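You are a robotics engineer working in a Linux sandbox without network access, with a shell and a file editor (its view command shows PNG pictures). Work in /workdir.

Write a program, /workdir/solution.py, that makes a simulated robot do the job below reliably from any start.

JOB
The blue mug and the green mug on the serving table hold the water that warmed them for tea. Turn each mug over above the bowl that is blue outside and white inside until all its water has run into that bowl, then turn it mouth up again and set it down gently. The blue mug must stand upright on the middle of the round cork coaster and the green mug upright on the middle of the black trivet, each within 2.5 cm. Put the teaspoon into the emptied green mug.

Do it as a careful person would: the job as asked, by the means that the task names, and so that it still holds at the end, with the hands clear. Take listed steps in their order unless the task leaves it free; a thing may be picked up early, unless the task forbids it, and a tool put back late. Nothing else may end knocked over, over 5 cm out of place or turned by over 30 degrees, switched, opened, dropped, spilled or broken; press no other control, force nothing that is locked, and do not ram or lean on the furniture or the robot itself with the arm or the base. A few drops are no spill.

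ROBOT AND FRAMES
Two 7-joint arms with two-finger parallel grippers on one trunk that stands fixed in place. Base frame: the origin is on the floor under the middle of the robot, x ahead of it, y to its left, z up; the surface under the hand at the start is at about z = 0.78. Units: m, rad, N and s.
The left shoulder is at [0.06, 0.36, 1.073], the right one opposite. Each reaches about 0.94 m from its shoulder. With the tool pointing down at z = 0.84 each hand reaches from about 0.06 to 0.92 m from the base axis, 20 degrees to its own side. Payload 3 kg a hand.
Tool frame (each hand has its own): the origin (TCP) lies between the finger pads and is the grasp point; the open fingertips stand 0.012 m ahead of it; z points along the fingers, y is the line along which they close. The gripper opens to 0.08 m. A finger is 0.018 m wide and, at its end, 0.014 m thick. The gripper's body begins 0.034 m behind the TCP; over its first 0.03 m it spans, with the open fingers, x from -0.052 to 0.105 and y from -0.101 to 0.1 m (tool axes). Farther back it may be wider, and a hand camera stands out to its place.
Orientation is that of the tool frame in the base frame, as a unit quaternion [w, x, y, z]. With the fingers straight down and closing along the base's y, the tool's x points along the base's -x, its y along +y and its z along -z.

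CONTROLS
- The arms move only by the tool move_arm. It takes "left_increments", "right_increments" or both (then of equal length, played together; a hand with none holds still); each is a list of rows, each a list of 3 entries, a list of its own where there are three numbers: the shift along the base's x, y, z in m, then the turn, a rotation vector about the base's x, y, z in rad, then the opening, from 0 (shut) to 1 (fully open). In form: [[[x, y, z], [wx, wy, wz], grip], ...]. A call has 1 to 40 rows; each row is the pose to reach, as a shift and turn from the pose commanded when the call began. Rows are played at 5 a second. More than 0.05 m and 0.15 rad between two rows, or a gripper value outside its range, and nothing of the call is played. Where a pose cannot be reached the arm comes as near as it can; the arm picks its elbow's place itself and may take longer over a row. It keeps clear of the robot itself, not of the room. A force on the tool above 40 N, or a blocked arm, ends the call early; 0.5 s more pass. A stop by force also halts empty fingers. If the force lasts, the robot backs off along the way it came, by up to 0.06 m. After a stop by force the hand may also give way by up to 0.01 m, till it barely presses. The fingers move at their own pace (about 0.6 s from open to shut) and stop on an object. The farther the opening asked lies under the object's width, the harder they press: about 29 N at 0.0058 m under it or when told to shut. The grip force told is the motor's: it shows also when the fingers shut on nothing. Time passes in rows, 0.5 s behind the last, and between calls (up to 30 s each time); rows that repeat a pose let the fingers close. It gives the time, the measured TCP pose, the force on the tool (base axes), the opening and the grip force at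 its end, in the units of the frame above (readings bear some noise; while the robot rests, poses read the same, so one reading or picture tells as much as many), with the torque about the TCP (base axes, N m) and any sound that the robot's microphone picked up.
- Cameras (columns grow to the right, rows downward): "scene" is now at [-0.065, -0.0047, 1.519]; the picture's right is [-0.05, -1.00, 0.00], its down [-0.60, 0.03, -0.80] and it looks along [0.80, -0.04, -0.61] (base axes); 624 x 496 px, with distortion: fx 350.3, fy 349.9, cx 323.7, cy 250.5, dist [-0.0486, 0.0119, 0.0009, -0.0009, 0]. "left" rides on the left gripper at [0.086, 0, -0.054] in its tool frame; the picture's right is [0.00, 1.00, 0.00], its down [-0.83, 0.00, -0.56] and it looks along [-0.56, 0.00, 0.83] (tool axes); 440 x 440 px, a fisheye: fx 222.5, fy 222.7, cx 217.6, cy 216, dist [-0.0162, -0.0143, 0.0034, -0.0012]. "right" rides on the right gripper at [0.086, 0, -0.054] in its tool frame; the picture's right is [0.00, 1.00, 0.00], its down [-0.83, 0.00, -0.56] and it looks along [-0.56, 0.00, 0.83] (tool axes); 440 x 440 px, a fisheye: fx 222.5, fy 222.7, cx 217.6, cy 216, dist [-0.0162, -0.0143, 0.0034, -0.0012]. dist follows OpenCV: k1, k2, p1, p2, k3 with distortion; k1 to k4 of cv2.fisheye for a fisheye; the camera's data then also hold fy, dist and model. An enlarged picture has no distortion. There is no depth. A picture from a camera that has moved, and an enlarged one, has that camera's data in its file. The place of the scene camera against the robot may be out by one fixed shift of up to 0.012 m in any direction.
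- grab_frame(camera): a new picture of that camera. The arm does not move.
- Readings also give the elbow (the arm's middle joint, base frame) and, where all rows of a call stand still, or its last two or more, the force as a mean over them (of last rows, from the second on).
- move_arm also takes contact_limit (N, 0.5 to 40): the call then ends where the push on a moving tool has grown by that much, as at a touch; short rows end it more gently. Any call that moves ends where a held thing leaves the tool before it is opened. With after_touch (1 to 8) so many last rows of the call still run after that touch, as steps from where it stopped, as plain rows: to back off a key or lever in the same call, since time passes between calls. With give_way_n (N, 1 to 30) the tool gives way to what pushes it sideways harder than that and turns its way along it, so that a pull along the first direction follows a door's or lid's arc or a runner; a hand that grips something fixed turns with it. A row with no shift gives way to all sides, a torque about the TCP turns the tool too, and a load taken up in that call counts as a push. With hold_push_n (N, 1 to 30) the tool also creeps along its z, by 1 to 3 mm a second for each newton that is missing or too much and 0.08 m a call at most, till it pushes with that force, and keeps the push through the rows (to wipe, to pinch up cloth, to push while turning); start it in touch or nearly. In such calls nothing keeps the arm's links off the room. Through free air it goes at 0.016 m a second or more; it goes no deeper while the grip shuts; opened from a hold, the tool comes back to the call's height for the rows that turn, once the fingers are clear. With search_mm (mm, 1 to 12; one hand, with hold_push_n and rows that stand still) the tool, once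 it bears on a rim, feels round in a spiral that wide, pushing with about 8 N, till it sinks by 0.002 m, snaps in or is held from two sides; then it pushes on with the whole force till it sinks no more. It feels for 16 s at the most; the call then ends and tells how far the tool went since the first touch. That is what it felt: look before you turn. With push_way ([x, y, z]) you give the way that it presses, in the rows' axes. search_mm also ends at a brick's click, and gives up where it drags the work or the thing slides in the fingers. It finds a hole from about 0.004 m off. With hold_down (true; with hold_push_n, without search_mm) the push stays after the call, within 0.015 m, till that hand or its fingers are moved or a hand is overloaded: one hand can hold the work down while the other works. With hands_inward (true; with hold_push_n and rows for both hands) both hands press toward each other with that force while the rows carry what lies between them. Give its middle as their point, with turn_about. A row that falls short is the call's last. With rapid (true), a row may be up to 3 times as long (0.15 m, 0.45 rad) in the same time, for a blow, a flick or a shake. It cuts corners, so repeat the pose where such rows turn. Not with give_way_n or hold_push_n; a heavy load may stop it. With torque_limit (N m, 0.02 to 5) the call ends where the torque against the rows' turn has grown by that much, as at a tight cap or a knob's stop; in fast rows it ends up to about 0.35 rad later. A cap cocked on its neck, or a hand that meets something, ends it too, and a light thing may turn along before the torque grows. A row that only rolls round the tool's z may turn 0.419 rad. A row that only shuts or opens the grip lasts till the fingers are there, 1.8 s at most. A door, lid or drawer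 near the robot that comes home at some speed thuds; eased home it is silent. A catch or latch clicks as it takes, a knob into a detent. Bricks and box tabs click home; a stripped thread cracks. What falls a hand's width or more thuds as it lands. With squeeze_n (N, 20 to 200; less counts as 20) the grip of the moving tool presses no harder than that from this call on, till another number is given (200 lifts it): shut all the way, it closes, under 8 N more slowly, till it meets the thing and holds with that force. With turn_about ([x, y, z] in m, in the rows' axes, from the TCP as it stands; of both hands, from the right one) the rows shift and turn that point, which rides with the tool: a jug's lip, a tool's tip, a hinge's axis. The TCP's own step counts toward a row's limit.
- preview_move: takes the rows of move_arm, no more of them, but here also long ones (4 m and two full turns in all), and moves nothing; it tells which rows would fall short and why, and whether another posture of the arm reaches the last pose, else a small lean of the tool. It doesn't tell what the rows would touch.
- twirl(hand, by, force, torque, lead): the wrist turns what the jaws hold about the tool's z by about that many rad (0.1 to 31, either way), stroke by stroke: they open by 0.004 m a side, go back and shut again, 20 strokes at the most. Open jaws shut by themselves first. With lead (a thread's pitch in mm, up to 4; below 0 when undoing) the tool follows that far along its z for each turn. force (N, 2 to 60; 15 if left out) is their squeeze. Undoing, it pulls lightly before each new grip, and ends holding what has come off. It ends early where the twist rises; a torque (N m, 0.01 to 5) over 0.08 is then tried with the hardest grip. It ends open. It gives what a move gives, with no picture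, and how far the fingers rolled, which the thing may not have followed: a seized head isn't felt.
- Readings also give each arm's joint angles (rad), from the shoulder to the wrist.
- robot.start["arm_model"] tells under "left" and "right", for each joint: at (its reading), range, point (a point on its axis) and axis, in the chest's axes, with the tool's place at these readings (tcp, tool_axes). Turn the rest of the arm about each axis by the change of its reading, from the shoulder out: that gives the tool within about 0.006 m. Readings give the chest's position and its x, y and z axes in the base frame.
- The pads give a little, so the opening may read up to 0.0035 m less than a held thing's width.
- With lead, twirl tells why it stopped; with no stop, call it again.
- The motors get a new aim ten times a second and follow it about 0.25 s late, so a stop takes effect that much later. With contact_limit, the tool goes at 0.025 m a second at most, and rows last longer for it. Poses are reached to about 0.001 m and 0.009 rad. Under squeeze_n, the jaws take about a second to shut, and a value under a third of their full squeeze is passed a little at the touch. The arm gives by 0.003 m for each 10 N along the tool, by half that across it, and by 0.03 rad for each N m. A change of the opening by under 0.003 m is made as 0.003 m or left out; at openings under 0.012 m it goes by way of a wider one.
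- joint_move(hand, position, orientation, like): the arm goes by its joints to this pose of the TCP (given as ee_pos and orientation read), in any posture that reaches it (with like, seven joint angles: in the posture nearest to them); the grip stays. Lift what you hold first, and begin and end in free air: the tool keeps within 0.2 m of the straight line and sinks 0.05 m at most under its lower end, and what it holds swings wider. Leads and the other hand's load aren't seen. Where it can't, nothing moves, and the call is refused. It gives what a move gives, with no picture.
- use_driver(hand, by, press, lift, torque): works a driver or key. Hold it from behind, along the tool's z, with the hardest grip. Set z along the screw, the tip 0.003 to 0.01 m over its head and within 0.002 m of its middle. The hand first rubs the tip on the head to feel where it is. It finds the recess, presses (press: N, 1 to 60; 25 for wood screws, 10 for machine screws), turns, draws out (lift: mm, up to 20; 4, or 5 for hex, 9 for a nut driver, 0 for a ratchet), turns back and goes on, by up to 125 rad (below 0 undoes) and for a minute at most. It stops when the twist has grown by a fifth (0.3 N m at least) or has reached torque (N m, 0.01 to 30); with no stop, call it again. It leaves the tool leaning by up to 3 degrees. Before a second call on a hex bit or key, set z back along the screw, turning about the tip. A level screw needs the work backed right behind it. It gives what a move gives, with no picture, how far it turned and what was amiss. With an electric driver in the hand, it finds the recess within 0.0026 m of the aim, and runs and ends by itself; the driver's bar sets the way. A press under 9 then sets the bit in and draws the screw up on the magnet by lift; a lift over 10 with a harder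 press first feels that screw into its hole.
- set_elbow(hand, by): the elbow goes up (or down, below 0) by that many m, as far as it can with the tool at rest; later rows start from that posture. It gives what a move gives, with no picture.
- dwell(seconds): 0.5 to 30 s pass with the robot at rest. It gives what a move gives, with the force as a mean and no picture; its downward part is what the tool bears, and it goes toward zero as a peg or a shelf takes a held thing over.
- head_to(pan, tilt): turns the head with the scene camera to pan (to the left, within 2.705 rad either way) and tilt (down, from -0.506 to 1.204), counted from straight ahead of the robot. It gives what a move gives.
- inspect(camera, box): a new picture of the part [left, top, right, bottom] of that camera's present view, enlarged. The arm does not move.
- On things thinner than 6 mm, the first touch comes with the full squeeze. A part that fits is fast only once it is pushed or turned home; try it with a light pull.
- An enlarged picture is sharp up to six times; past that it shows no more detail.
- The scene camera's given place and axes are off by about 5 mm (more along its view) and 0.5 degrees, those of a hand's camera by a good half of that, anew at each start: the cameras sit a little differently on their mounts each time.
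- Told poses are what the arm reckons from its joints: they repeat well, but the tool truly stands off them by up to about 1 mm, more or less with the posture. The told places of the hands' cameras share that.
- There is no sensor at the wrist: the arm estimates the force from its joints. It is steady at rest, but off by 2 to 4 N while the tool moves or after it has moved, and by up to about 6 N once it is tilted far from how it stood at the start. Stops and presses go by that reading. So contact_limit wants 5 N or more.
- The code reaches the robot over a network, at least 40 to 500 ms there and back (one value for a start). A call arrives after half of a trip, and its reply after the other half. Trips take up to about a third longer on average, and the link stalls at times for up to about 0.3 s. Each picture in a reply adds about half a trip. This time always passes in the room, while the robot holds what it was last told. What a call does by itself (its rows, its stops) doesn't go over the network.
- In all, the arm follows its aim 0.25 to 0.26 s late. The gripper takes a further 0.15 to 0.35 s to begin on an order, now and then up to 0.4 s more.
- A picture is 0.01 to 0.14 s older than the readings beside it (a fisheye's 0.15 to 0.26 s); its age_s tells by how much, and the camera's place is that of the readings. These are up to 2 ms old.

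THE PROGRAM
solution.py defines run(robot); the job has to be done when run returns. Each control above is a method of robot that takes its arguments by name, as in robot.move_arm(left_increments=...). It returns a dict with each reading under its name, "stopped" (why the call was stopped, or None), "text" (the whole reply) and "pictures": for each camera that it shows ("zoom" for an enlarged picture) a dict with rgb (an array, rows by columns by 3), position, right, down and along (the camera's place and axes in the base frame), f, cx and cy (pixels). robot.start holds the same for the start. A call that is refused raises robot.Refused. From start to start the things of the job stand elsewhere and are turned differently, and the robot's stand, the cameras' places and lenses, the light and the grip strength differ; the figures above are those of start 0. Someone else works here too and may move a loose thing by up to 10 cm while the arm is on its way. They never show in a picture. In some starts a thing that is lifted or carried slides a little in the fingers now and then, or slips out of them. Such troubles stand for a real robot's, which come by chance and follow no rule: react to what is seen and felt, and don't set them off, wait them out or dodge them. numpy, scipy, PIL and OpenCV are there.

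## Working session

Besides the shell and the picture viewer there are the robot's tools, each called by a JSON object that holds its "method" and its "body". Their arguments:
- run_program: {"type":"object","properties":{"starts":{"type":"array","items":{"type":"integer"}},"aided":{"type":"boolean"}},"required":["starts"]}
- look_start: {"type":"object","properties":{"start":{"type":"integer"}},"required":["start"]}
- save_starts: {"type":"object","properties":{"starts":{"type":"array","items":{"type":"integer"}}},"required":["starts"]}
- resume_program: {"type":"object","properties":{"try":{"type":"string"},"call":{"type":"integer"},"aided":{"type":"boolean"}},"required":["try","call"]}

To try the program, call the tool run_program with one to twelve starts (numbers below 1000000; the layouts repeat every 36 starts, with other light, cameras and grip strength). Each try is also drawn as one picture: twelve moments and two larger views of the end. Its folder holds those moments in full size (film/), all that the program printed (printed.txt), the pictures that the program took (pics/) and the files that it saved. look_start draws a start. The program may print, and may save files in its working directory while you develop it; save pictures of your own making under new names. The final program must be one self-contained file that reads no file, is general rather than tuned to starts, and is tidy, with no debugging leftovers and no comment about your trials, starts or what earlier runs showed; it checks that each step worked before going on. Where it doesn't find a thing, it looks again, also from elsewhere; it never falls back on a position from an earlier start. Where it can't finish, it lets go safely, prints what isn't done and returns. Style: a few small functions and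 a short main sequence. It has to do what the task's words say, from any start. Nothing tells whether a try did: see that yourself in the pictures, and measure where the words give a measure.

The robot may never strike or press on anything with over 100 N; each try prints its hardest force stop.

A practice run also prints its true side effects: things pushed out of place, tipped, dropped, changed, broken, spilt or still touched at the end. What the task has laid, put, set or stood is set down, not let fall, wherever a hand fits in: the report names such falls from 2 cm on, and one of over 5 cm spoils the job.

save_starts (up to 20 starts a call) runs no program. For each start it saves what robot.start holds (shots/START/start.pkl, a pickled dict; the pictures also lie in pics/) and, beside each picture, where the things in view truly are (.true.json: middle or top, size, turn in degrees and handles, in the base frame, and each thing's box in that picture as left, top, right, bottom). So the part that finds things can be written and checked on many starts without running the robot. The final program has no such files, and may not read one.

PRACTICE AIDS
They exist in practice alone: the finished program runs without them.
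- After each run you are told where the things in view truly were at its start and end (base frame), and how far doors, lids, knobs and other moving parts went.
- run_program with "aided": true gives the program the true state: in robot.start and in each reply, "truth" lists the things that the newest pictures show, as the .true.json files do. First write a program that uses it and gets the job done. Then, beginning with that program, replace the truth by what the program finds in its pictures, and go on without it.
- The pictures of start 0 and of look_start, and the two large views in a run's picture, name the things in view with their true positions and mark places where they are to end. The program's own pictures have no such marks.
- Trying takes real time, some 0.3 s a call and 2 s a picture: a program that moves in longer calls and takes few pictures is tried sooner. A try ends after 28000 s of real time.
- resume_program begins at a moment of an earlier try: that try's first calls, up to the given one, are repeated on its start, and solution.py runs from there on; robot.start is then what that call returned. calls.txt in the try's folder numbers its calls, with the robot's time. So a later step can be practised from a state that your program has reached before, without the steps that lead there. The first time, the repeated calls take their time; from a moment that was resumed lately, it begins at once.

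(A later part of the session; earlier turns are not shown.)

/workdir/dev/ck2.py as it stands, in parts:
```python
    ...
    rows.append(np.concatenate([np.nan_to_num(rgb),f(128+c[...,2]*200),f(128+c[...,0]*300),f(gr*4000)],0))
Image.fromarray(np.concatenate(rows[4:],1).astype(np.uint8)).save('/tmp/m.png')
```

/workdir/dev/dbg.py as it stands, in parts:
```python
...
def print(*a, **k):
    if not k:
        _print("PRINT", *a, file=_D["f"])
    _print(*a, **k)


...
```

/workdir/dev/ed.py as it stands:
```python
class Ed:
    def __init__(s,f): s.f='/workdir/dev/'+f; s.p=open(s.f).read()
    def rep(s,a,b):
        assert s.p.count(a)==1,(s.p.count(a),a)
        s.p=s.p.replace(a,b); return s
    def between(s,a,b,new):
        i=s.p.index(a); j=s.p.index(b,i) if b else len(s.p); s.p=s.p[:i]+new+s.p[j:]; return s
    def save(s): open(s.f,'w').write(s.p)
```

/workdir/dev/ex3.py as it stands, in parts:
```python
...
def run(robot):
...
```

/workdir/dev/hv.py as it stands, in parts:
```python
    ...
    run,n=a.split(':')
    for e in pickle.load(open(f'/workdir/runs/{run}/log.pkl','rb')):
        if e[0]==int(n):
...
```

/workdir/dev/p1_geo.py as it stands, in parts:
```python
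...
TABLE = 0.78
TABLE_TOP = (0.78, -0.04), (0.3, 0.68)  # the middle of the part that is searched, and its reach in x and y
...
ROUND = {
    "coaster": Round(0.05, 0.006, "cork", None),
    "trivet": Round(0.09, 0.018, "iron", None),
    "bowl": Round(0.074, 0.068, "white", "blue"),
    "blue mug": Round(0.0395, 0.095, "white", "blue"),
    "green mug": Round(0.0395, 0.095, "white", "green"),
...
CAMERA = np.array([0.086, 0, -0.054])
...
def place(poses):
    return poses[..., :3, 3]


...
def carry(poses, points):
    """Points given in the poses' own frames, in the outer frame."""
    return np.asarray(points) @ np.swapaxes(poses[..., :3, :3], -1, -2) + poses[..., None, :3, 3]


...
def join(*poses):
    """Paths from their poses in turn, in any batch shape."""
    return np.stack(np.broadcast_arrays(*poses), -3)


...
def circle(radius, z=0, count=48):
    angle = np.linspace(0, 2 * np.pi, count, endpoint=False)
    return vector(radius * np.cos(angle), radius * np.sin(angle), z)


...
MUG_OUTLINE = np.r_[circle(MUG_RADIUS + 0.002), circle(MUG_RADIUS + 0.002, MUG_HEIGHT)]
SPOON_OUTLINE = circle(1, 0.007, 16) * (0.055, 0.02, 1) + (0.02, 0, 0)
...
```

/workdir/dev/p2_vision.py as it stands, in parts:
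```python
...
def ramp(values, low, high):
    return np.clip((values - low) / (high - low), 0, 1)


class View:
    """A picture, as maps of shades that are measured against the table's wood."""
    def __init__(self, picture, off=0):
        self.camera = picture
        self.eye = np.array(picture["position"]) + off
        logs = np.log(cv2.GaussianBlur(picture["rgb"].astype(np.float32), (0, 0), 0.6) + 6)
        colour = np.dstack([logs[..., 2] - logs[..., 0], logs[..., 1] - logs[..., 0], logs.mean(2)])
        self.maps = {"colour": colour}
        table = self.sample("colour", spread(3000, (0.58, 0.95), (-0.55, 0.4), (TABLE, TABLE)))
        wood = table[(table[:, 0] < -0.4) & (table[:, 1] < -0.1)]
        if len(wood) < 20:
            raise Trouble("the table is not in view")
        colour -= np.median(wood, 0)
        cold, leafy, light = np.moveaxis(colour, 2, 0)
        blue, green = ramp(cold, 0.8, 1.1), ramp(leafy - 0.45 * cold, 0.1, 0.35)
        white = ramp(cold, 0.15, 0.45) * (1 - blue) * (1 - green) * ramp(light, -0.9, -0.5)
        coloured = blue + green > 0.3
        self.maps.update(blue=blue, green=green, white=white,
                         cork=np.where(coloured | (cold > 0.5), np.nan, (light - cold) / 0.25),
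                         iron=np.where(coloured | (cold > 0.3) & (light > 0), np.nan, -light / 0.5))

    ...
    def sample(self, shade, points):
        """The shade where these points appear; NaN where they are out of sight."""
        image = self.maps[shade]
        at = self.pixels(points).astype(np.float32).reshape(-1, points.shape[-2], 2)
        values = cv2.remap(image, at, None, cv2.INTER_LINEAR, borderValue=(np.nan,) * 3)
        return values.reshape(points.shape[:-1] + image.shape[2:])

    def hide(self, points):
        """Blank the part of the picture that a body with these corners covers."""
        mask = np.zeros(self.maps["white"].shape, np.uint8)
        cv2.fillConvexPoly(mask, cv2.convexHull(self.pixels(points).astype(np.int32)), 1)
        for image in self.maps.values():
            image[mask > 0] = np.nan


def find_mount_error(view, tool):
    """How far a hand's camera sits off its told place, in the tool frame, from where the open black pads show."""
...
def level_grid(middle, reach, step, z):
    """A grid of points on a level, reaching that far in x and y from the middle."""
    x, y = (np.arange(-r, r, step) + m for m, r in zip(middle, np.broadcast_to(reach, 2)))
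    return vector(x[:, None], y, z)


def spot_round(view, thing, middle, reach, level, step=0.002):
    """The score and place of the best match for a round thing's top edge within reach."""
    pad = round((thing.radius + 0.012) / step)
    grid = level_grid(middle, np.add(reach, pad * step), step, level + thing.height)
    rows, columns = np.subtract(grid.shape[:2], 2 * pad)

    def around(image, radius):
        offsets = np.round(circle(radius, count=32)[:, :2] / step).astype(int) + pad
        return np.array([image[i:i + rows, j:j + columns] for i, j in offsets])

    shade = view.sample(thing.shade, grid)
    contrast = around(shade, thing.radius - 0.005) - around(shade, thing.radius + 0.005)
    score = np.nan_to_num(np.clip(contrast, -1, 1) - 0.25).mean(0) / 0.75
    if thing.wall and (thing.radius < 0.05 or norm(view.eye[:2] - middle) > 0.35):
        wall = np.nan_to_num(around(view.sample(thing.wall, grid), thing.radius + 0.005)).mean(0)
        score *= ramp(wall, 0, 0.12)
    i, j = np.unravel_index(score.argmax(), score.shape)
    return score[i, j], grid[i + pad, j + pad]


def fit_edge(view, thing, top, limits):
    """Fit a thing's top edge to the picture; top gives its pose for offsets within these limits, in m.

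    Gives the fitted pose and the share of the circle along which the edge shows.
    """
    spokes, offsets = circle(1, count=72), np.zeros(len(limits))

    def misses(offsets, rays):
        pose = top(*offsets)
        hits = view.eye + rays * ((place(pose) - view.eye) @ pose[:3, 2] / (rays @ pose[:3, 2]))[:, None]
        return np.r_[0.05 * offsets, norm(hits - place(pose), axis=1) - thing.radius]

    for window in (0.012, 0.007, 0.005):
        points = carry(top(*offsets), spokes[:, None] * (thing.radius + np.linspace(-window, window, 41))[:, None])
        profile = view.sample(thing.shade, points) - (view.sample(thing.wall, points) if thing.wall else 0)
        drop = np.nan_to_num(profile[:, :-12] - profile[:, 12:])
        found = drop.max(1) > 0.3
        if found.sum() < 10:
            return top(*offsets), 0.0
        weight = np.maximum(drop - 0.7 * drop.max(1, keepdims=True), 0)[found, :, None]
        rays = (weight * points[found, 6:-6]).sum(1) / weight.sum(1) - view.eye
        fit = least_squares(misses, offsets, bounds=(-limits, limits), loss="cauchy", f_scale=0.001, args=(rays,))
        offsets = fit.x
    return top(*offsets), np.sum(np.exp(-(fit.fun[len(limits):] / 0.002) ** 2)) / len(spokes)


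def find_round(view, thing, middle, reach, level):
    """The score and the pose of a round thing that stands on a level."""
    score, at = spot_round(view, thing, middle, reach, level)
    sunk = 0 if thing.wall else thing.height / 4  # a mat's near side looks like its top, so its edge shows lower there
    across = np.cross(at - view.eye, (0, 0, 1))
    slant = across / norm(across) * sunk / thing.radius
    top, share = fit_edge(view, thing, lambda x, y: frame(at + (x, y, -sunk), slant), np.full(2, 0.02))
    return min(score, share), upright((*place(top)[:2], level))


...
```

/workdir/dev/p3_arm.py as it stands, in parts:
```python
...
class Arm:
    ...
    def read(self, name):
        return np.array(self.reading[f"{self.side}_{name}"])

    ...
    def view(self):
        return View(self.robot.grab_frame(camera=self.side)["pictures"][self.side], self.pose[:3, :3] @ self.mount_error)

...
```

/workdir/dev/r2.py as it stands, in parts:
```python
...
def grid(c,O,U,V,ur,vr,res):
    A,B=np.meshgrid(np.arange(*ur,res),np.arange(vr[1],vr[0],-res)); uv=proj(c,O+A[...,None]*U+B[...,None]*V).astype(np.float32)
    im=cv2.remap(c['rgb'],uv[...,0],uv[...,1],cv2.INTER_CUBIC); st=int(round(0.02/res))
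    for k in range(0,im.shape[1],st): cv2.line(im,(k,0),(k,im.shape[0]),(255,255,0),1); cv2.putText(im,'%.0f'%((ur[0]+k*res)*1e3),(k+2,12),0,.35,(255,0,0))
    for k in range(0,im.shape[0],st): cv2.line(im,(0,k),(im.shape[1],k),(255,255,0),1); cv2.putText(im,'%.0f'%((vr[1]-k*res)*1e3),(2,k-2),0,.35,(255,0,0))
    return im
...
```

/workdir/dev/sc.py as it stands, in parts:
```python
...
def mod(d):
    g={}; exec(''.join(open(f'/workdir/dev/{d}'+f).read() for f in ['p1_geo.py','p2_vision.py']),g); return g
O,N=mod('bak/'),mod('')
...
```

```bash
cd /workdir/runs; grep -H -A1 "held teaspoon" */dbg.txt | grep find | cut -c1-130;  grep -H "find blue mug 0.[4-7]\|find green mug 0.[4-7]" 0{12,18,23}*/dbg.txt | awk '{k=$1 $4 $6; if(!(k in s)){s[k]=1; print}}' | cut -c1-150 | head -50
```

```text
018_start1/dbg.txt- #84 find green mug 0.45 [ 0.658 -0.544  0.798] h 0 err [ -0.8  -0.5 -47. ] yaw 144.0 tilt 0 z [0.798, 0.893]
018_start1/dbg.txt- #111 find green mug 0.48 [ 0.658 -0.544  0.798] h 0 err [ -0.4  -0.3 -47. ] yaw 144.0 tilt 0 z [0.798, 0.893]
018_start1/dbg.txt- #138 find green mug 0.45 [ 0.658 -0.543  0.798] h 0 err [ -0.3   0.1 -47. ] yaw 144.0 tilt 0 z [0.798, 0.893]
018_start1/dbg.txt- #165 find green mug 0.43 [ 0.658 -0.545  0.798] h 0 err [ -0.3  -1.1 -47. ] yaw 144.0 tilt 0 z [0.798, 0.893]
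018_start1/dbg.txt- #187 find green mug 0.47 [ 0.659 -0.546  0.798] h 0 err [  0.3  -2.2 -47. ] yaw 144.0 tilt 0 z [0.798, 0.893]
018_start24/dbg.txt- #122 find green mug 1.00 [ 0.676 -0.344  0.798] h 0 err [ -1.5   0.4 -47. ] yaw 169.0 tilt 0 z [0.798, 0.893]
018_start3/dbg.txt- #122 find green mug 0.43 [ 0.656 -0.454  0.798] h 0 err [ -0.6   0.5 -47. ] yaw 171.0 tilt 0 z [0.798, 0.893]
018_start40/dbg.txt- #90 find green mug 0.95 [ 0.709 -0.55   0.798] h 0 err [  1.6  -2.7 -47. ] yaw 145.0 tilt 0 z [0.798, 0.893]
023_start10/dbg.txt- #129 find green mug 0.73 [ 0.665 -0.344  0.798] h 0 err [ -1.7   0.5 -47. ] yaw 164.0 tilt 0 z [0.798, 0.893]
023_start21/dbg.txt- #191 find green mug 0.34 [ 0.688 -0.362  0.798] h 0 err [ -0.2  -0.2 -47. ] yaw 164.0 tilt 0 z [0.798, 0.893]
023_start6/dbg.txt- #87 find green mug 0.48 [ 0.68  -0.354  0.798] h 0 err [ -0.8   0.9 -47. ] yaw 161.0 tilt 0 z [0.798, 0.893]
023_start7/dbg.txt- #104 find green mug 0.57 [ 0.65  -0.328  0.798] h 0 err [  1.4  -0.1 -47. ] yaw 159.0 tilt 0 z [0.798, 0.893]
023_start8/dbg.txt- #102 find green mug 0.43 [ 0.64  -0.299  0.798] h 0 err [  0.7   0.9 -47. ] yaw 167.0 tilt 0 z [0.798, 0.893]
023_start9/dbg.txt- #190 find green mug 0.81 [ 0.691 -0.439  0.798] h 0 err [ -0.5   0.7 -47. ] yaw 164.0 tilt 0 z [0.798, 0.893]
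012_start1/dbg.txt: #7 find blue mug 0.51 [0.763 0.277 0.78 ] h 0 err [  6.5   4.1 -47. ] yaw 180.0 tilt 0 z [0.78, 0.875]
012_start2/dbg.txt: #50 find green mug 0.74 [ 0.682 -0.276  0.78 ] h 0 err [ -1.1   0.1 -47. ] yaw 180.0 tilt 0 z [0.78, 0.875]
012_start24/dbg.txt: #14 find blue mug 0.73 [0.975 0.341 0.78 ] h 0 err [  0.9  -1.3 -47. ] yaw 180.0 tilt 0 z [0.78, 0.875]
012_start24/dbg.txt: #45 find blue mug 0.72 [0.743 0.415 0.786] h 0 err [ -6.2   8.7 -47. ] yaw -160.0 tilt 0 z [0.786, 0.881]
012_start24/dbg.txt: #139 find green mug 0.43 [ 0.513 -0.079  0.78 ] h 0 err [ -85.1  475.1 -261. ] yaw -93.0 tilt 70 z [0.967, 1.116]
012_start3/dbg.txt: #7 find blue mug 0.77 [0.879 0.367 0.78 ] h 0 err [ -3.7 -22.8 -47. ] yaw 180.0 tilt 0 z [0.78, 0.875]
012_start3/dbg.txt: #44 find blue mug 0.44 [0.57  0.121 0.78 ] h 0 err [-72.  405.4 -47. ] yaw 180.0 tilt 0 z [0.78, 0.875]
012_start3/dbg.txt: #138 find green mug 0.42 [0.919 0.014 0.78 ] h 0 err [ 81.2 -60.5 -64. ] yaw -36.0 tilt 83 z [0.781, 0.907]
012_start3/dbg.txt: #170 find green mug 0.40 [0.922 0.015 0.78 ] h 0 err [ 84.6 -59.9 -64. ] yaw -36.0 tilt 83 z [0.781, 0.907]
012_start3/dbg.txt: #181 find green mug 0.43 [0.917 0.014 0.78 ] h 0 err [ 79.9 -60.6 -64. ] yaw -36.0 tilt 83 z [0.781, 0.907]
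018_start1/dbg.txt: #7 find blue mug 0.51 [0.763 0.277 0.78 ] h 0 err [  6.3   4.1 -47. ] yaw 180.0 tilt 0 z [0.78, 0.875]
018_start1/dbg.txt: #84 find green mug 0.45 [ 0.658 -0.544  0.798] h 0 err [ -0.8  -0.5 -47. ] yaw 144.0 tilt 0 z [0.798, 0.893]
018_start1/dbg.txt: #111 find green mug 0.48 [ 0.658 -0.544  0.798] h 0 err [ -0.4  -0.3 -47. ] yaw 144.0 tilt 0 z [0.798, 0.893]
018_start1/dbg.txt: #165 find green mug 0.43 [ 0.658 -0.545  0.798] h 0 err [ -0.3  -1.1 -47. ] yaw 144.0 tilt 0 z [0.798, 0.893]
018_start1/dbg.txt: #187 find green mug 0.47 [ 0.659 -0.546  0.798] h 0 err [  0.3  -2.2 -47. ] yaw 144.0 tilt 0 z [0.798, 0.893]
018_start24/dbg.txt: #12 find blue mug 0.79 [0.976 0.342 0.78 ] h 0 err [  2.3  -0.4 -47. ] yaw 180.0 tilt 0 z [0.78, 0.875]
018_start24/dbg.txt: #42 find blue mug 0.71 [0.74  0.417 0.786] h 0 err [ -5.7   8.4 -47. ] yaw -159.0 tilt 0 z [0.786, 0.881]
018_start24/dbg.txt: #74 find blue mug 0.69 [0.74  0.417 0.786] h 0 err [ -5.9   8.5 -47. ] yaw -159.0 tilt 0 z [0.786, 0.881]
018_start24/dbg.txt: #95 find blue mug 0.70 [0.74  0.417 0.786] h 0 err [ -5.9   8.4 -47. ] yaw -159.0 tilt 0 z [0.786, 0.881]
018_start3/dbg.txt: #45 find blue mug 0.68 [0.598 0.301 0.786] h 0 err [  0.1 -19.9 -47. ] yaw -151.0 tilt 0 z [0.786, 0.881]
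018_start3/dbg.txt: #122 find green mug 0.43 [ 0.656 -0.454  0.798] h 0 err [ -0.6   0.5 -47. ] yaw 171.0 tilt 0 z [0.798, 0.893]
018_start40/dbg.txt: #43 find blue mug 0.70 [0.831 0.297 0.786] h 0 err [ 23.7  12.  -47. ] yaw -175.0 tilt 0 z [0.786, 0.881]
023_start10/dbg.txt: #129 find green mug 0.73 [ 0.665 -0.344  0.798] h 0 err [ -1.7   0.5 -47. ] yaw 164.0 tilt 0 z [0.798, 0.893]
023_start11/dbg.txt: #7 find green mug 0.57 [ 0.69  -0.168  0.78 ] h 0 err [ -9.5   8.2 -47. ] yaw 180.0 tilt 0 z [0.78, 0.875]
023_start11/dbg.txt: #12 find blue mug 0.74 [0.94  0.129 0.78 ] h 0 err [  1.   -1.5 -47. ] yaw 180.0 tilt 0 z [0.78, 0.875]
023_start11/dbg.txt: #29 find green mug 0.58 [ 0.689 -0.168  0.78 ] h 0 err [ -9.6   8.  -47. ] yaw 180.0 tilt 0 z [0.78, 0.875]
023_start11/dbg.txt: #35 find blue mug 0.44 [ 0.777 -0.011  0.78 ] h 0 err [-79.3 -69.4 -31. ] yaw 128.0 tilt 89 z [0.749, 0.872]
023_start11/dbg.txt: #46 find blue mug 0.42 [ 0.777 -0.011  0.78 ] h 0 err [-79.4 -69.7 -31. ] yaw 128.0 tilt 89 z [0.749, 0.872]
023_start11/dbg.txt: #57 find blue mug 0.43 [ 0.777 -0.011  0.78 ] h 0 err [-79.5 -69.9 -31. ] yaw 128.0 tilt 89 z [0.749, 0.872]
023_start11/dbg.txt: #79 find blue mug 0.45 [ 0.777 -0.011  0.78 ] h 0 err [-79.1 -69.9 -31. ] yaw 128.0 tilt 89 z [0.749, 0.872]
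023_start11/dbg.txt: #123 find green mug 0.75 [ 0.66  -0.165  0.78 ] h 0 err [ -9.2   8.3 -47. ] yaw -174.0 tilt 0 z [0.78, 0.875]
023_start11/dbg.txt: #123 find green mug 0.74 [ 0.66  -0.165  0.78 ] h 0 err [ -9.2   8.2 -47. ] yaw -174.0 tilt 0 z [0.78, 0.875]
023_start11/dbg.txt: #215 find blue mug 0.46 [ 0.777 -0.011  0.78 ] h 0 err [-79.  -69.6 -31. ] yaw 128.0 tilt 89 z [0.749, 0.872]
023_start21/dbg.txt: #45 find blue mug 0.44 [0.655 0.36  0.786] h 0 err [-20.4   3.1 -47. ] yaw -160.0 tilt 0 z [0.786, 0.881]
023_start21/dbg.txt: #56 find blue mug 0.46 [0.655 0.36  0.786] h 0 err [-20.4   3.1 -47. ] yaw -160.0 tilt 0 z [0.786, 0.881]
023_start5/dbg.txt: #7 find blue mug 0.74 [0.973 0.385 0.78 ] h 0 err [ -0.1 -20.2 -47. ] yaw 180.0 tilt 0 z [0.78, 0.875]
023_start5/dbg.txt: #7 find blue mug 0.43 [0.973 0.385 0.78 ] h 0 err [ -0.2 -19.7 -47. ] yaw 180.0 tilt 0 z [0.78, 0.875]
023_start5/dbg.txt: #12 find blue mug 0.78 [0.975 0.406 0.78 ] h 0 err [  1.6   0.5 -47. ] yaw 180.0 tilt 0 z [0.78, 0.875]
023_start5/dbg.txt: #24 find blue mug 0.42 [0.731 0.267 0.78 ] h 0 err [-100.8  -72.7  -31. ] yaw 125.0 tilt 89 z [0.749, 0.872]
023_start5/dbg.txt: #27 find blue mug 0.41 [0.822 0.34  0.78 ] h 0 err [ -9.    0.7 -31. ] yaw 125.0 tilt 89 z [0.749, 0.872]
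023_start5/dbg.txt: #71 find blue mug 0.40 [0.823 0.34  0.78 ] h 0 err [ -8.6   0.4 -31. ] yaw 125.0 tilt 89 z [0.749, 0.872]
023_start5/dbg.txt: #111 find blue mug 0.45 [0.822 0.339 0.78 ] h 0 err [ -9.1  -0.1 -31. ] yaw 125.0 tilt 89 z [0.749, 0.872]
023_start6/dbg.txt: #7 find blue mug 0.53 [0.961 0.472 0.78 ] h 0 err [ -4.9   2.3 -47. ] yaw 180.0 tilt 0 z [0.78, 0.875]
023_start6/dbg.txt: #7 find green mug 0.73 [ 0.787 -0.116  0.78 ] h 0 err [ -3.2   2.4 -47. ] yaw 180.0 tilt 0 z [0.78, 0.875]
023_start6/dbg.txt: #10 find blue mug 0.76 [0.968 0.468 0.78 ] h 0 err [  2.2  -1.7 -47. ] yaw 180.0 tilt 0 z [0.78, 0.875]
023_start6/dbg.txt: #12 find blue mug 0.72 [0.967 0.469 0.78 ] h 0 err [  0.9  -1.  -47. ] yaw 180.0 tilt 0 z [0.78, 0.875]
023_start6/dbg.txt: #42 find blue mug 0.78 [0.713 0.403 0.786] h 0 err [ -4.6   2.2 -47. ] yaw -150.0 tilt 0 z [0.786, 0.881]
023_start6/dbg.txt: #87 find green mug 0.48 [ 0.68  -0.354  0.798] h 0 err [ -0.8   0.9 -47. ] yaw 161.0 tilt 0 z [0.798, 0.893]
023_start7/dbg.txt: #7 find blue mug 0.71 [ 0.708 -0.109  0.78 ] h 0 err [-16.1   3.  -47. ] yaw 180.0 tilt 0 z [0.78, 0.875]
023_start7/dbg.txt: #7 find blue mug 0.70 [ 0.708 -0.109  0.78 ] h 0 err [-16.1   3.2 -47. ] yaw 180.0 tilt 0 z [0.78, 0.875]
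```

```bash
cd /workdir/dev; cat > mv.py <<'EOF'
import pickle,sys,glob,json,re
from PIL import Image
exec(''.join(open('/workdir/dev/'+f).read() for f in ['p1_geo.py','p2_vision.py']))
def load(j):
    d=json.load(open(j)); d['rgb']=np.array(Image.open(j[:-5]+'.png').convert('RGB')); return d
def hand(run,n): return [e for e in pickle.load(open(f'/workdir/runs/{run}/log.pkl','rb')) if e[0]==n][0][7][1]
def zoom(run,i): return load(sorted(glob.glob(f'/workdir/runs/{run}/pics/*_zoom.json'))[i])
C=[(zoom('023_start7',1),(.708,-.109,.875)),(zoom('023_start6',0),(.961,.472,.875)),(zoom('018_start1',0),(.763,.277,.875)),(zoom('023_start11',1),(.69,-.168,.875)),
(hand('023_start21',191),(.688,-.362,.893)),(hand('023_start8',102),(.64,-.299,.893)),(hand('018_start1',165),(.658,-.545,.893))]
cols=[]
for p,at in C:
    v=View(p); g=level_grid(at[:2],.075,.0006,at[2])[::-1,::-1]; v.maps['rgb']=p['rgb'].astype(np.float32)
    f=lambda a:np.repeat(np.clip(np.nan_to_num(a),0,255)[...,None],3,2)
    c=v.sample('colour',g)
    cols.append(np.concatenate([np.nan_to_num(v.sample('rgb',g)),np.nan_to_num(np.dstack([v.sample(k,g) for k in('white','green','blue')]))*255,f(c[...,0]*120+40),f(c[...,2]*70+150)],0))
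    n=g.shape[0]//2; np.set_printoptions(precision=2,suppress=True,linewidth=220)
    print(np.array([c[n+i,n+j] for i,j in((-50,0),(0,50),(50,0),(0,-50),(0,0),(85,0))]).ravel())
Image.fromarray(np.concatenate(cols,1).astype(np.uint8)).save('/tmp/m.png')
EOF
python3 mv.py
```

```text
[ 0.54  0.25  0.49  0.57  0.26  0.66  0.59  0.27 -0.08  0.45  0.23 -0.01  0.56  0.26  0.15  0.66  1.09 -0.98]
[ 0.61  0.27  0.54  0.6   0.27  0.46  0.59  0.25 -0.05  0.54  0.23  0.07  0.6   0.26  0.16  2.01  0.99 -0.55]
[ 0.61  0.26  0.42  0.62  0.27  0.38  0.59  0.24 -0.14  0.54  0.23 -0.03  0.58  0.25  0.03  2.05  0.99 -0.72]
[ 0.56  0.26  0.29  0.59  0.27  0.47  0.59  0.27  0.18  0.51  0.25  0.    0.58  0.27  0.18  0.64  1.13 -1.18]
[ 0.23  0.13 -1.02  0.31  0.16  0.15  0.15  0.11 -0.3   0.15  0.09 -0.63  0.15  0.14 -0.96  0.09  0.   -0.14]
[ 0.22  0.18 -0.62  0.33  0.19 -0.08  0.27  0.19  0.09  0.23  0.17  0.01  0.15  0.14 -0.59  0.36  0.15 -1.25]
[ 0.25  0.19 -0.46  0.19  0.16 -1.04  0.18  0.17 -0.32  0.27  0.19 -0.21  0.22  0.17 -0.51  0.17  0.09 -1.58]
```

View /tmp/m.png

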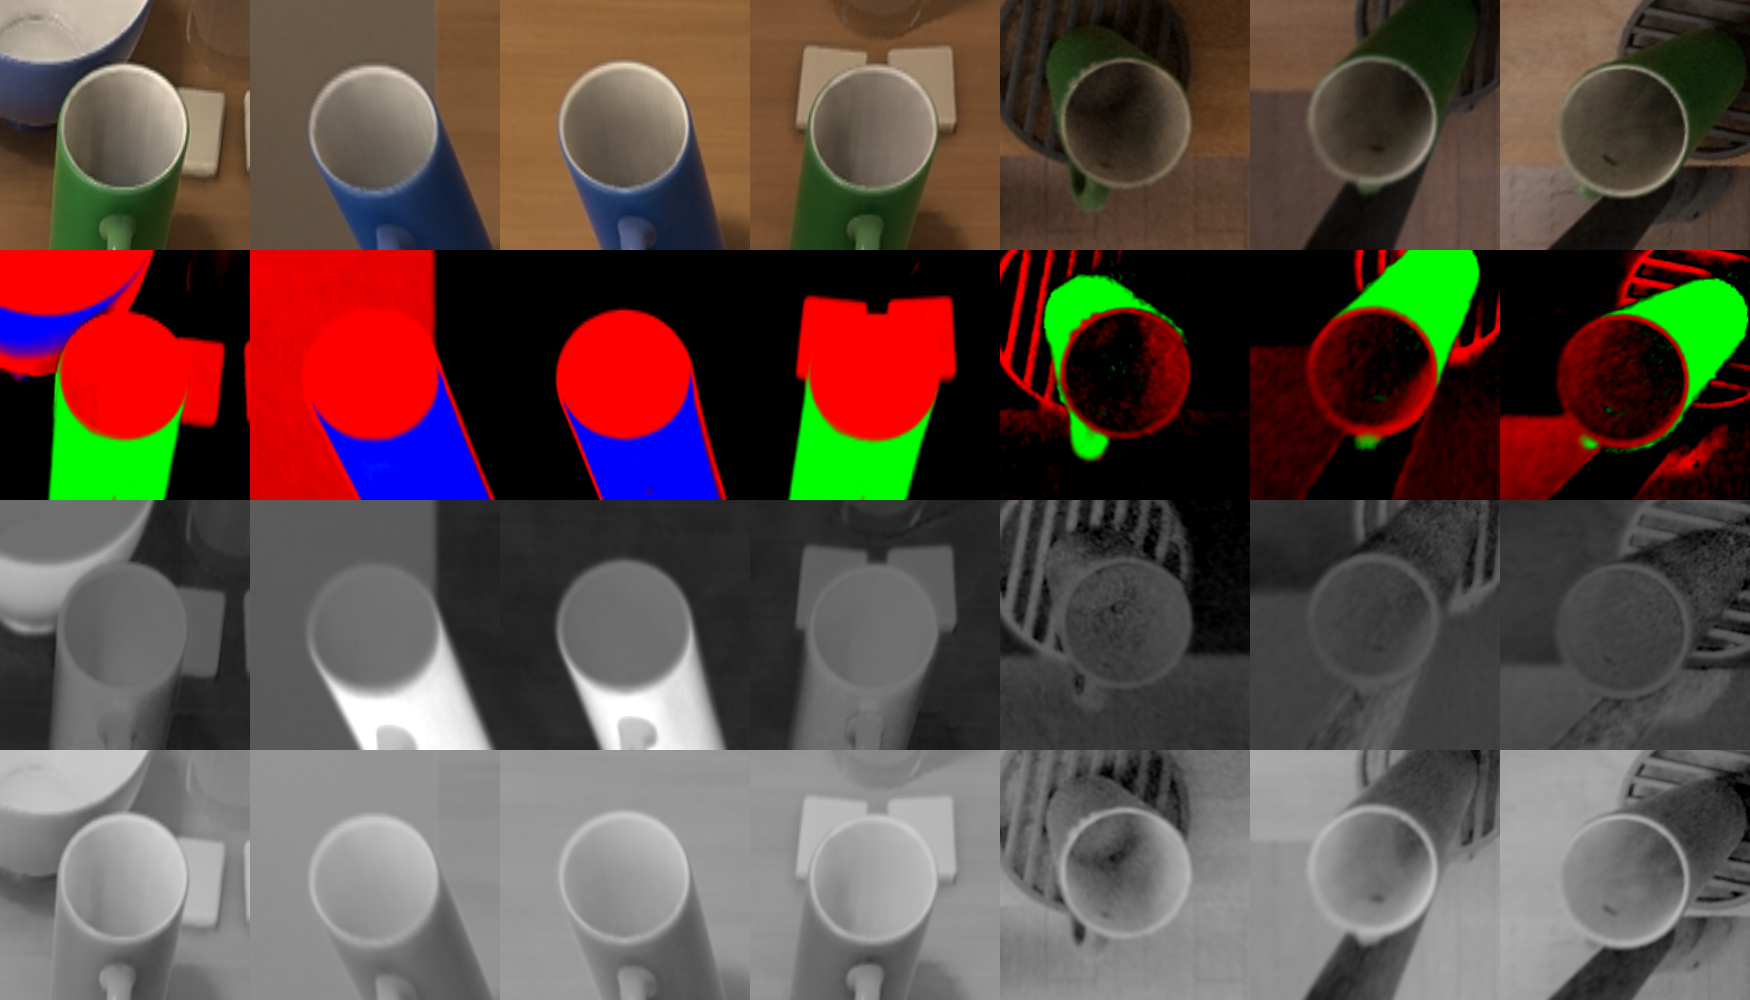

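```bash
cd /workdir/dev; cat > mkfind.py <<'EOF'
import pickle,glob,json,re,os,sys
exec(''.join(open('/workdir/dev/'+f).read() for f in ['p1_geo.py','p2_vision.py']))
from PIL import Image
def load(j):
    d=json.load(open(j)); d['rgb']=np.array(Image.open(j[:-5]+'.png').convert('RGB')); return d
def toolof(p):
    C=np.array([p['right'],p['down'],p['along']]).T
    a=np.radians(34); M=np.array([[0,1,0],[-np.cos(a),0,-np.sin(a)],[-np.sin(a),0,np.cos(a)]]).T
    T=np.eye(4); T[:3,:3]=C@M.T; T[:3,3]=np.array(p['position'])-T[:3,:3]@CAMERA; return T
S=[];seen=set()
for d in sorted(glob.glob('/workdir/runs/0*/dbg.txt')):
    d=d[:-8]; run=d[14:]
    if int(run[:3])<12: continue
    calls=[int(l.split()[0]) for l in open(d+'/calls.txt') if l.split()[-1] in('grab_frame','inspect')]
    js=[j for j in sorted(glob.glob(d+'/pics/*.json')) if '/000_' not in j and 'true' not in j]
    if len(js)!=len(calls): print('skip',run,len(js),len(calls)); continue
    J=dict(zip(calls,js))
    try: H={e[0]:e for e in pickle.load(open(d+'/log.pkl','rb')) if len(e)==8}
    except Exception: H={}
    E={c:find_mount_error(View(load(d+f'/pics/000_{c}.json')),toolof(load(d+f'/pics/000_{c}.json'))) for c in('left','right')}
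    best={}
    for m in re.finditer(r'#(\d+) find ([a-z ]+) (\S+) \[([^\]]*)\] h (\S+) err \[([^\]]*)\] yaw (\S+) tilt (\d+) z \[([\d.]+)',open(d+'/dbg.txt').read()):
        n,name,sc=int(m[1]),m[2],float(m[3]); at=np.array(m[4].split(),float); err=np.array(m[6].split(),float)/1e3
        if n not in J or norm(err[:2])>.035 or (int(m[8])>3 and name!='teaspoon') or float(m[9])>.8: continue
        if sc>best.get((n,name),(0,))[0]: best[n,name]=(sc,at,err,float(m[7]),float(m[9]))
    for (n,name),(sc,at,err,yaw,z) in best.items():
        cam=J[n].split('_')[-1][:-5]
        key=(run.split('start')[1],name,cam,*np.round(at[:2]*50),round(sc*10))
        if key in seen: continue
        seen.add(key)
        s=dict(tag=f'{run}:{n}',name=name,cam=cam,old=sc,true=at[:2]-err[:2],at=at[:2],level=TABLE if name=='teaspoon' else z,yaw=yaw,hide=None,off=0)
        if cam=='zoom': s['files']=[J[k] for k in(n-2,n-1,n)]
        else:
            s['files']=[J[n]]; s['off']=toolof(json.load(open(J[n])))[:3,:3]@E[cam]
            if n in H: s['hide']=carry(H[n][3]@H[n][5],MUG_OUTLINE if 'mug' in H[n][2] else SPOON_OUTLINE)
        S.append(s)
pickle.dump(S,open('finds.pkl','wb')); print(Counter((s['name'],s['cam']=='zoom') for s in S))
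EOF
python3 mkfind.py
cat > ft.py <<'EOF'
import pickle,sys,json
from PIL import Image
from multiprocessing import Pool
src=''.join(open('/workdir/dev/'+(sys.argv[2] if len(sys.argv)>2 else '')+f).read() for f in ['p1_geo.py','p2_vision.py'])
exec(src); cv2.setNumThreads(1)
def load(j):
    d=json.load(open(j)); d['rgb']=np.array(Image.open(j[:-5]+'.png').convert('RGB')); return d
S=[s for s in pickle.load(open('finds.pkl','rb')) if s['name'].split()[-1] in sys.argv[1].split(',')]
def one(s):
    vs=[View(load(f),s['off']) for f in s['files']]; T=ROUND[s['name']]
    if s['hide'] is not None: vs[0].hide(s['hide'])
    sc,p=max((find_round(v,T,s['at'],.03,s['level']) for v in vs),key=lambda m:m[0])
    e=(place(p)[:2]-(s['at'] if s['cam']=='zoom' else s['true']))*1e3
    for v in vs: v.hide(place(p)+circle(T.radius+.012,T.height))
    f,fp=max((find_round(v,T,*(TABLE_TOP if s['cam']=='zoom' else (s['at'],.14)),s['level']) for v in vs),key=lambda m:m[0])
    return sc,f,*e,*place(fp)[:2]
with Pool(2) as P: R=np.array(P.map(one,S))
np.set_printoptions(precision=2,suppress=True,linewidth=220)
for key in sorted({(s['name'],s['cam']=='zoom') for s in S}):
    i=np.array([k for k,s in enumerate(S) if (s['name'],s['cam']=='zoom')==key]); r=R[i]
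    print(key,len(i),'true',np.percentile(r[:,0],[0,10,50]),'false',np.percentile(r[:,1],[50,90,100]),'err',np.median(r[:,2:4],0),r[:,2:4].std(0),np.abs(r[:,2:4]).max(0))
    print('    low',[(S[k]['tag'],round(float(R[k,0]),2)) for k in i[np.argsort(r[:,0])[:3]]],'false',[(S[k]['tag'],R[k,4:]) for k in i[np.argsort(-r[:,1])[:2]]])
EOF
export OMP_NUM_THREADS=1 OPENBLAS_NUM_THREADS=1; time python3 ft.py mug,bowl,coaster,trivet bak/
```

```text
Counter({('green mug', False): 43, ('teaspoon', False): 34, ('bowl', False): 32, ('green mug', True): 29, ('trivet', True): 28, ('blue mug', False): 27, ('blue mug', True): 24, ('teaspoon', True): 23, ('bowl', True): 18, ('coaster', True): 15, ('trivet', False): 12, ('coaster', False): 10})
('blue mug', False) 27 true [0.71 0.77 0.93] false [0.14 0.16 0.31] err [1.37 0.  ] [1.01 0.94] [4.32 1.61]
    low [('023_start6:12', 0.71), ('023_start11:12', 0.75), ('023_start6:10', 0.76)] false [('023_start10:12', array([0.8 , 0.25])), ('023_start9:12', array([0.87, 0.2 ]))]
('blue mug', True) 24 true [0.53 0.72 0.96] false [0.25 0.26 0.72] err [-0.08  0.08] [0.31 0.3 ] [0.5  0.49]
    low [('023_start6:7', 0.53), ('023_start9:91', 0.69), ('012_start24:45', 0.71)] false [('023_start7:52', array([ 0.7 , -0.11])), ('023_start7:7', array([ 0.71, -0.11]))]
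('bowl', False) 32 true [0.43 0.49 0.55] false [0.21 0.29 0.33] err [-1.23  0.9 ] [0.96 1.75] [3.24 3.65]
    low [('023_start8:69', 0.43), ('012_start3:26', 0.44), ('012_start1:62', 0.48)] false [('023_start7:67', array([0.99, 0.06])), ('023_start7:71', array([0.99, 0.06]))]
('bowl', True) 18 true [0.55 0.63 0.82] false [0.21 0.24 0.24] err [ 0.06 -0.03] [0.34 0.32] [0.74 0.48]
    low [('012_start3:154', 0.55), ('012_start3:138', 0.55), ('018_start40:7', 0.67)] false [('023_start9:7', array([1.  , 0.34])), ('018_start40:7', array([0.97, 0.2 ]))]
('coaster', False) 10 true [0.28 0.33 0.41] false [0.1  0.15 0.15] err [0.13 1.33] [0.82 1.27] [1.43 3.67]
    low [('023_start9:28', 0.28), ('023_start6:29', 0.34), ('012_start1:33', 0.35)] false [('023_start9:28', array([0.61, 0.32])), ('018_start40:30', array([0.88, 0.39]))]
('coaster', True) 15 true [0.2  0.24 0.86] false [0.29 0.34 0.36] err [0.25 0.04] [0.59 0.43] [1.57 0.92]
    low [('023_start9:91', 0.2), ('023_start21:45', 0.2), ('018_start3:96', 0.3)] false [('023_start5:7', array([ 0.59, -0.24])), ('023_start8:7', array([ 0.58, -0.16]))]
('green mug', False) 43 true [0.35 0.46 0.9 ] false [0.11 0.21 0.27] err [1.1  0.26] [1.31 0.87] [2.95 3.17]
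    low [('023_start21:191', 0.35), ('023_start8:102', 0.39), ('018_start1:84', 0.42)] false [('018_start24:122', array([ 0.61, -0.28])), ('023_start5:220', array([ 0.48, -0.18]))]
('green mug', True) 29 true [0.57 0.8  1.  ] false [0.22 0.28 0.34] err [-0.02 -0.01] [0.31 0.3 ] [0.51 0.58]
    low [('023_start11:7', 0.57), ('023_start7:7', 0.72), ('023_start11:123', 0.75)] false [('023_start9:171', array([ 1.05, -0.57])), ('023_start7:91', array([ 0.53, -0.24]))]
('trivet', False) 12 true [0.48 0.54 0.62] false [0.   0.16 0.17] err [-0.05  0.58] [1.04 1.23] [2.18 2.49]
    low [('018_start3:69', 0.48), ('012_start2:70', 0.54), ('023_start10:86', 0.54)] false [('023_start11:140', array([ 0.58, -0.32])), ('012_start2:70', array([ 0.65, -0.42]))]
('trivet', True) 28 true [0.58 0.68 0.74] false [0.3  0.57 0.59] err [ 0.38 -0.02] [2.97 1.99] [10.52  5.21]
    low [('012_start2:83', 0.58), ('018_start40:7', 0.64), ('012_start2:7', 0.66)] false [('023_start8:89', array([1.1 , 0.36])), ('023_start7:91', array([1.09, 0.3 ]))]
real	0m24.894s
user	0m40.725s
sys	0m7.181s
```

```bash
cd /workdir/dev; python3 - <<'EOF'
from ed import Ed
e=Ed('p2_vision.py')
e.rep('''        white = ramp(cold, 0.15, 0.45) * (1 - blue) * (1 - green) * ramp(light, -0.9, -0.5)
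''','''        white = ramp(cold, 0.1, 0.35) * (1 - blue) * (1 - green) * np.interp(light, (-0.9, -0.3, 0.7), (0, 0.8, 2))
''')
e.between('    def around(image, radius):','    i, j = np.unravel_index(score.argmax(), score.shape)\n    return score[i, j], grid','''    spokes = circle(1, count=32)

    def around(image, radius):
        offsets = np.round(spokes[:, :2] * (thing.radius + radius) / step).astype(int) + pad
        return np.array([image[i:i + rows, j:j + columns] for i, j in offsets])

    shade = view.sample(thing.shade, grid)
    contrast = np.maximum(around(shade, -0.005), around(shade, -0.002)) - around(shade, 0.005)
    score = np.nan_to_num(np.clip(contrast, -1, 1) - 0.25).mean(0) / 0.75
    if thing.wall and (thing.radius < 0.05 or norm(view.eye[:2] - middle) > 0.35):
        near_side = np.einsum("ka,ija->kij", spokes, view.eye - grid[pad:-pad, pad:-pad]) > 0
        wall = np.nan_to_num(around(view.sample(thing.wall, grid), 0.005)) * near_side
        score *= ramp(wall.mean(0), 0.03, 0.15)
''')
e.rep('''    Gives the fitted pose and the share of the circle along which the edge shows.
''','''    Gives the fitted pose and the share of the circle along which the edge shows within the tolerance.
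''')
e.rep("def fit_edge(view, thing, top, limits):","def fit_edge(view, thing, top, limits, tolerance):")
e.rep("f_scale=0.001","f_scale=tolerance / 2")
e.rep("/ 0.002) ** 2","/ tolerance) ** 2")
e.rep("np.full(2, 0.02))","np.full(2, 0.02), 0.004)")
e.save()
EOF
export OMP_NUM_THREADS=1 OPENBLAS_NUM_THREADS=1; time python3 ft.py mug,bowl,coaster,trivet
```

```text
('blue mug', False) 27 true [0.72 0.83 0.95] false [0.02 0.05 0.27] err [1.18 0.2 ] [1.02 1.  ] [4.2  1.85]
    low [('012_start24:14', 0.72), ('023_start11:12', 0.74), ('023_start5:12', 0.83)] false [('023_start9:12', array([0.87, 0.2 ])), ('023_start10:12', array([0.8 , 0.25]))]
('blue mug', True) 24 true [0.77 0.88 0.93] false [0.15 0.22 0.22] err [-0.34  0.29] [0.54 0.46] [1.91 1.01]
    low [('023_start6:7', 0.77), ('023_start5:7', 0.82), ('012_start24:7', 0.88)] false [('012_start1:7', array([0.79, 0.04])), ('018_start40:43', array([ 0.86, -0.07]))]
('bowl', False) 32 true [0.42 0.49 0.57] false [0.12 0.24 0.31] err [-0.87  1.26] [0.97 1.66] [2.44 3.97]
    low [('012_start3:26', 0.42), ('012_start1:62', 0.43), ('023_start8:69', 0.45)] false [('023_start7:71', array([0.99, 0.06])), ('023_start7:67', array([0.99, 0.06]))]
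('bowl', True) 18 true [0.53 0.7  0.96] false [0.06 0.13 0.14] err [0.15 0.39] [0.44 0.45] [1.13 1.33]
    low [('012_start3:138', 0.53), ('012_start3:154', 0.53), ('018_start40:7', 0.77)] false [('012_start3:7', array([0.89, 0.4 ])), ('023_start11:7', array([0.95, 0.07]))]
('coaster', False) 10 true [0.65 0.76 0.83] false [0.18 0.31 0.31] err [0.14 0.78] [0.78 1.24] [1.4  3.54]
    low [('012_start1:33', 0.65), ('018_start3:32', 0.77), ('023_start9:28', 0.78)] false [('018_start3:32', array([0.6 , 0.45])), ('023_start21:32', array([0.65, 0.45]))]
('coaster', True) 15 true [0.18 0.24 0.82] false [0.29 0.35 0.36] err [0.33 0.32] [7.96 0.85] [32.19  2.99]
    low [('023_start9:91', 0.18), ('023_start21:45', 0.2), ('018_start24:42', 0.29)] false [('023_start9:7', array([0.63, 0.45])), ('023_start9:91', array([0.63, 0.46]))]
('green mug', False) 43 true [0.66 0.8  0.92] false [0.01 0.06 0.16] err [0.9  0.49] [1.28 0.9 ] [2.93 3.04]
    low [('012_start3:113', 0.66), ('012_start2:50', 0.73), ('018_start1:111', 0.75)] false [('023_start11:95', array([ 0.61, -0.13])), ('023_start11:134', array([ 0.62, -0.13]))]
('green mug', True) 29 true [0.61 0.81 0.95] false [0.   0.08 0.2 ] err [-0.04  0.16] [0.4  0.35] [1.16 0.99]
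    low [('023_start11:7', 0.61), ('023_start11:123', 0.76), ('023_start7:7', 0.8)] false [('023_start6:7', array([ 0.76, -0.13])), ('012_start24:7', array([ 0.77, -0.18]))]
('trivet', False) 12 true [0.47 0.52 0.59] false [0.   0.08 0.14] err [-0.03  0.58] [1.04 1.23] [2.15 2.49]
    low [('018_start3:69', 0.47), ('012_start2:70', 0.52), ('023_start10:86', 0.53)] false [('023_start11:140', array([ 0.58, -0.32])), ('012_start2:70', array([ 0.72, -0.41]))]
('trivet', True) 28 true [0.56 0.63 0.71] false [0.25 0.56 0.58] err [0.39 0.03] [2.84 2.04] [10.52  5.44]
    low [('012_start2:83', 0.56), ('023_start10:99', 0.62), ('018_start40:7', 0.62)] false [('023_start7:7', array([1.09, 0.3 ])), ('023_start7:91', array([1.09, 0.3 ]))]
real	0m39.055s
user	1m2.213s
sys	0m12.074s
```

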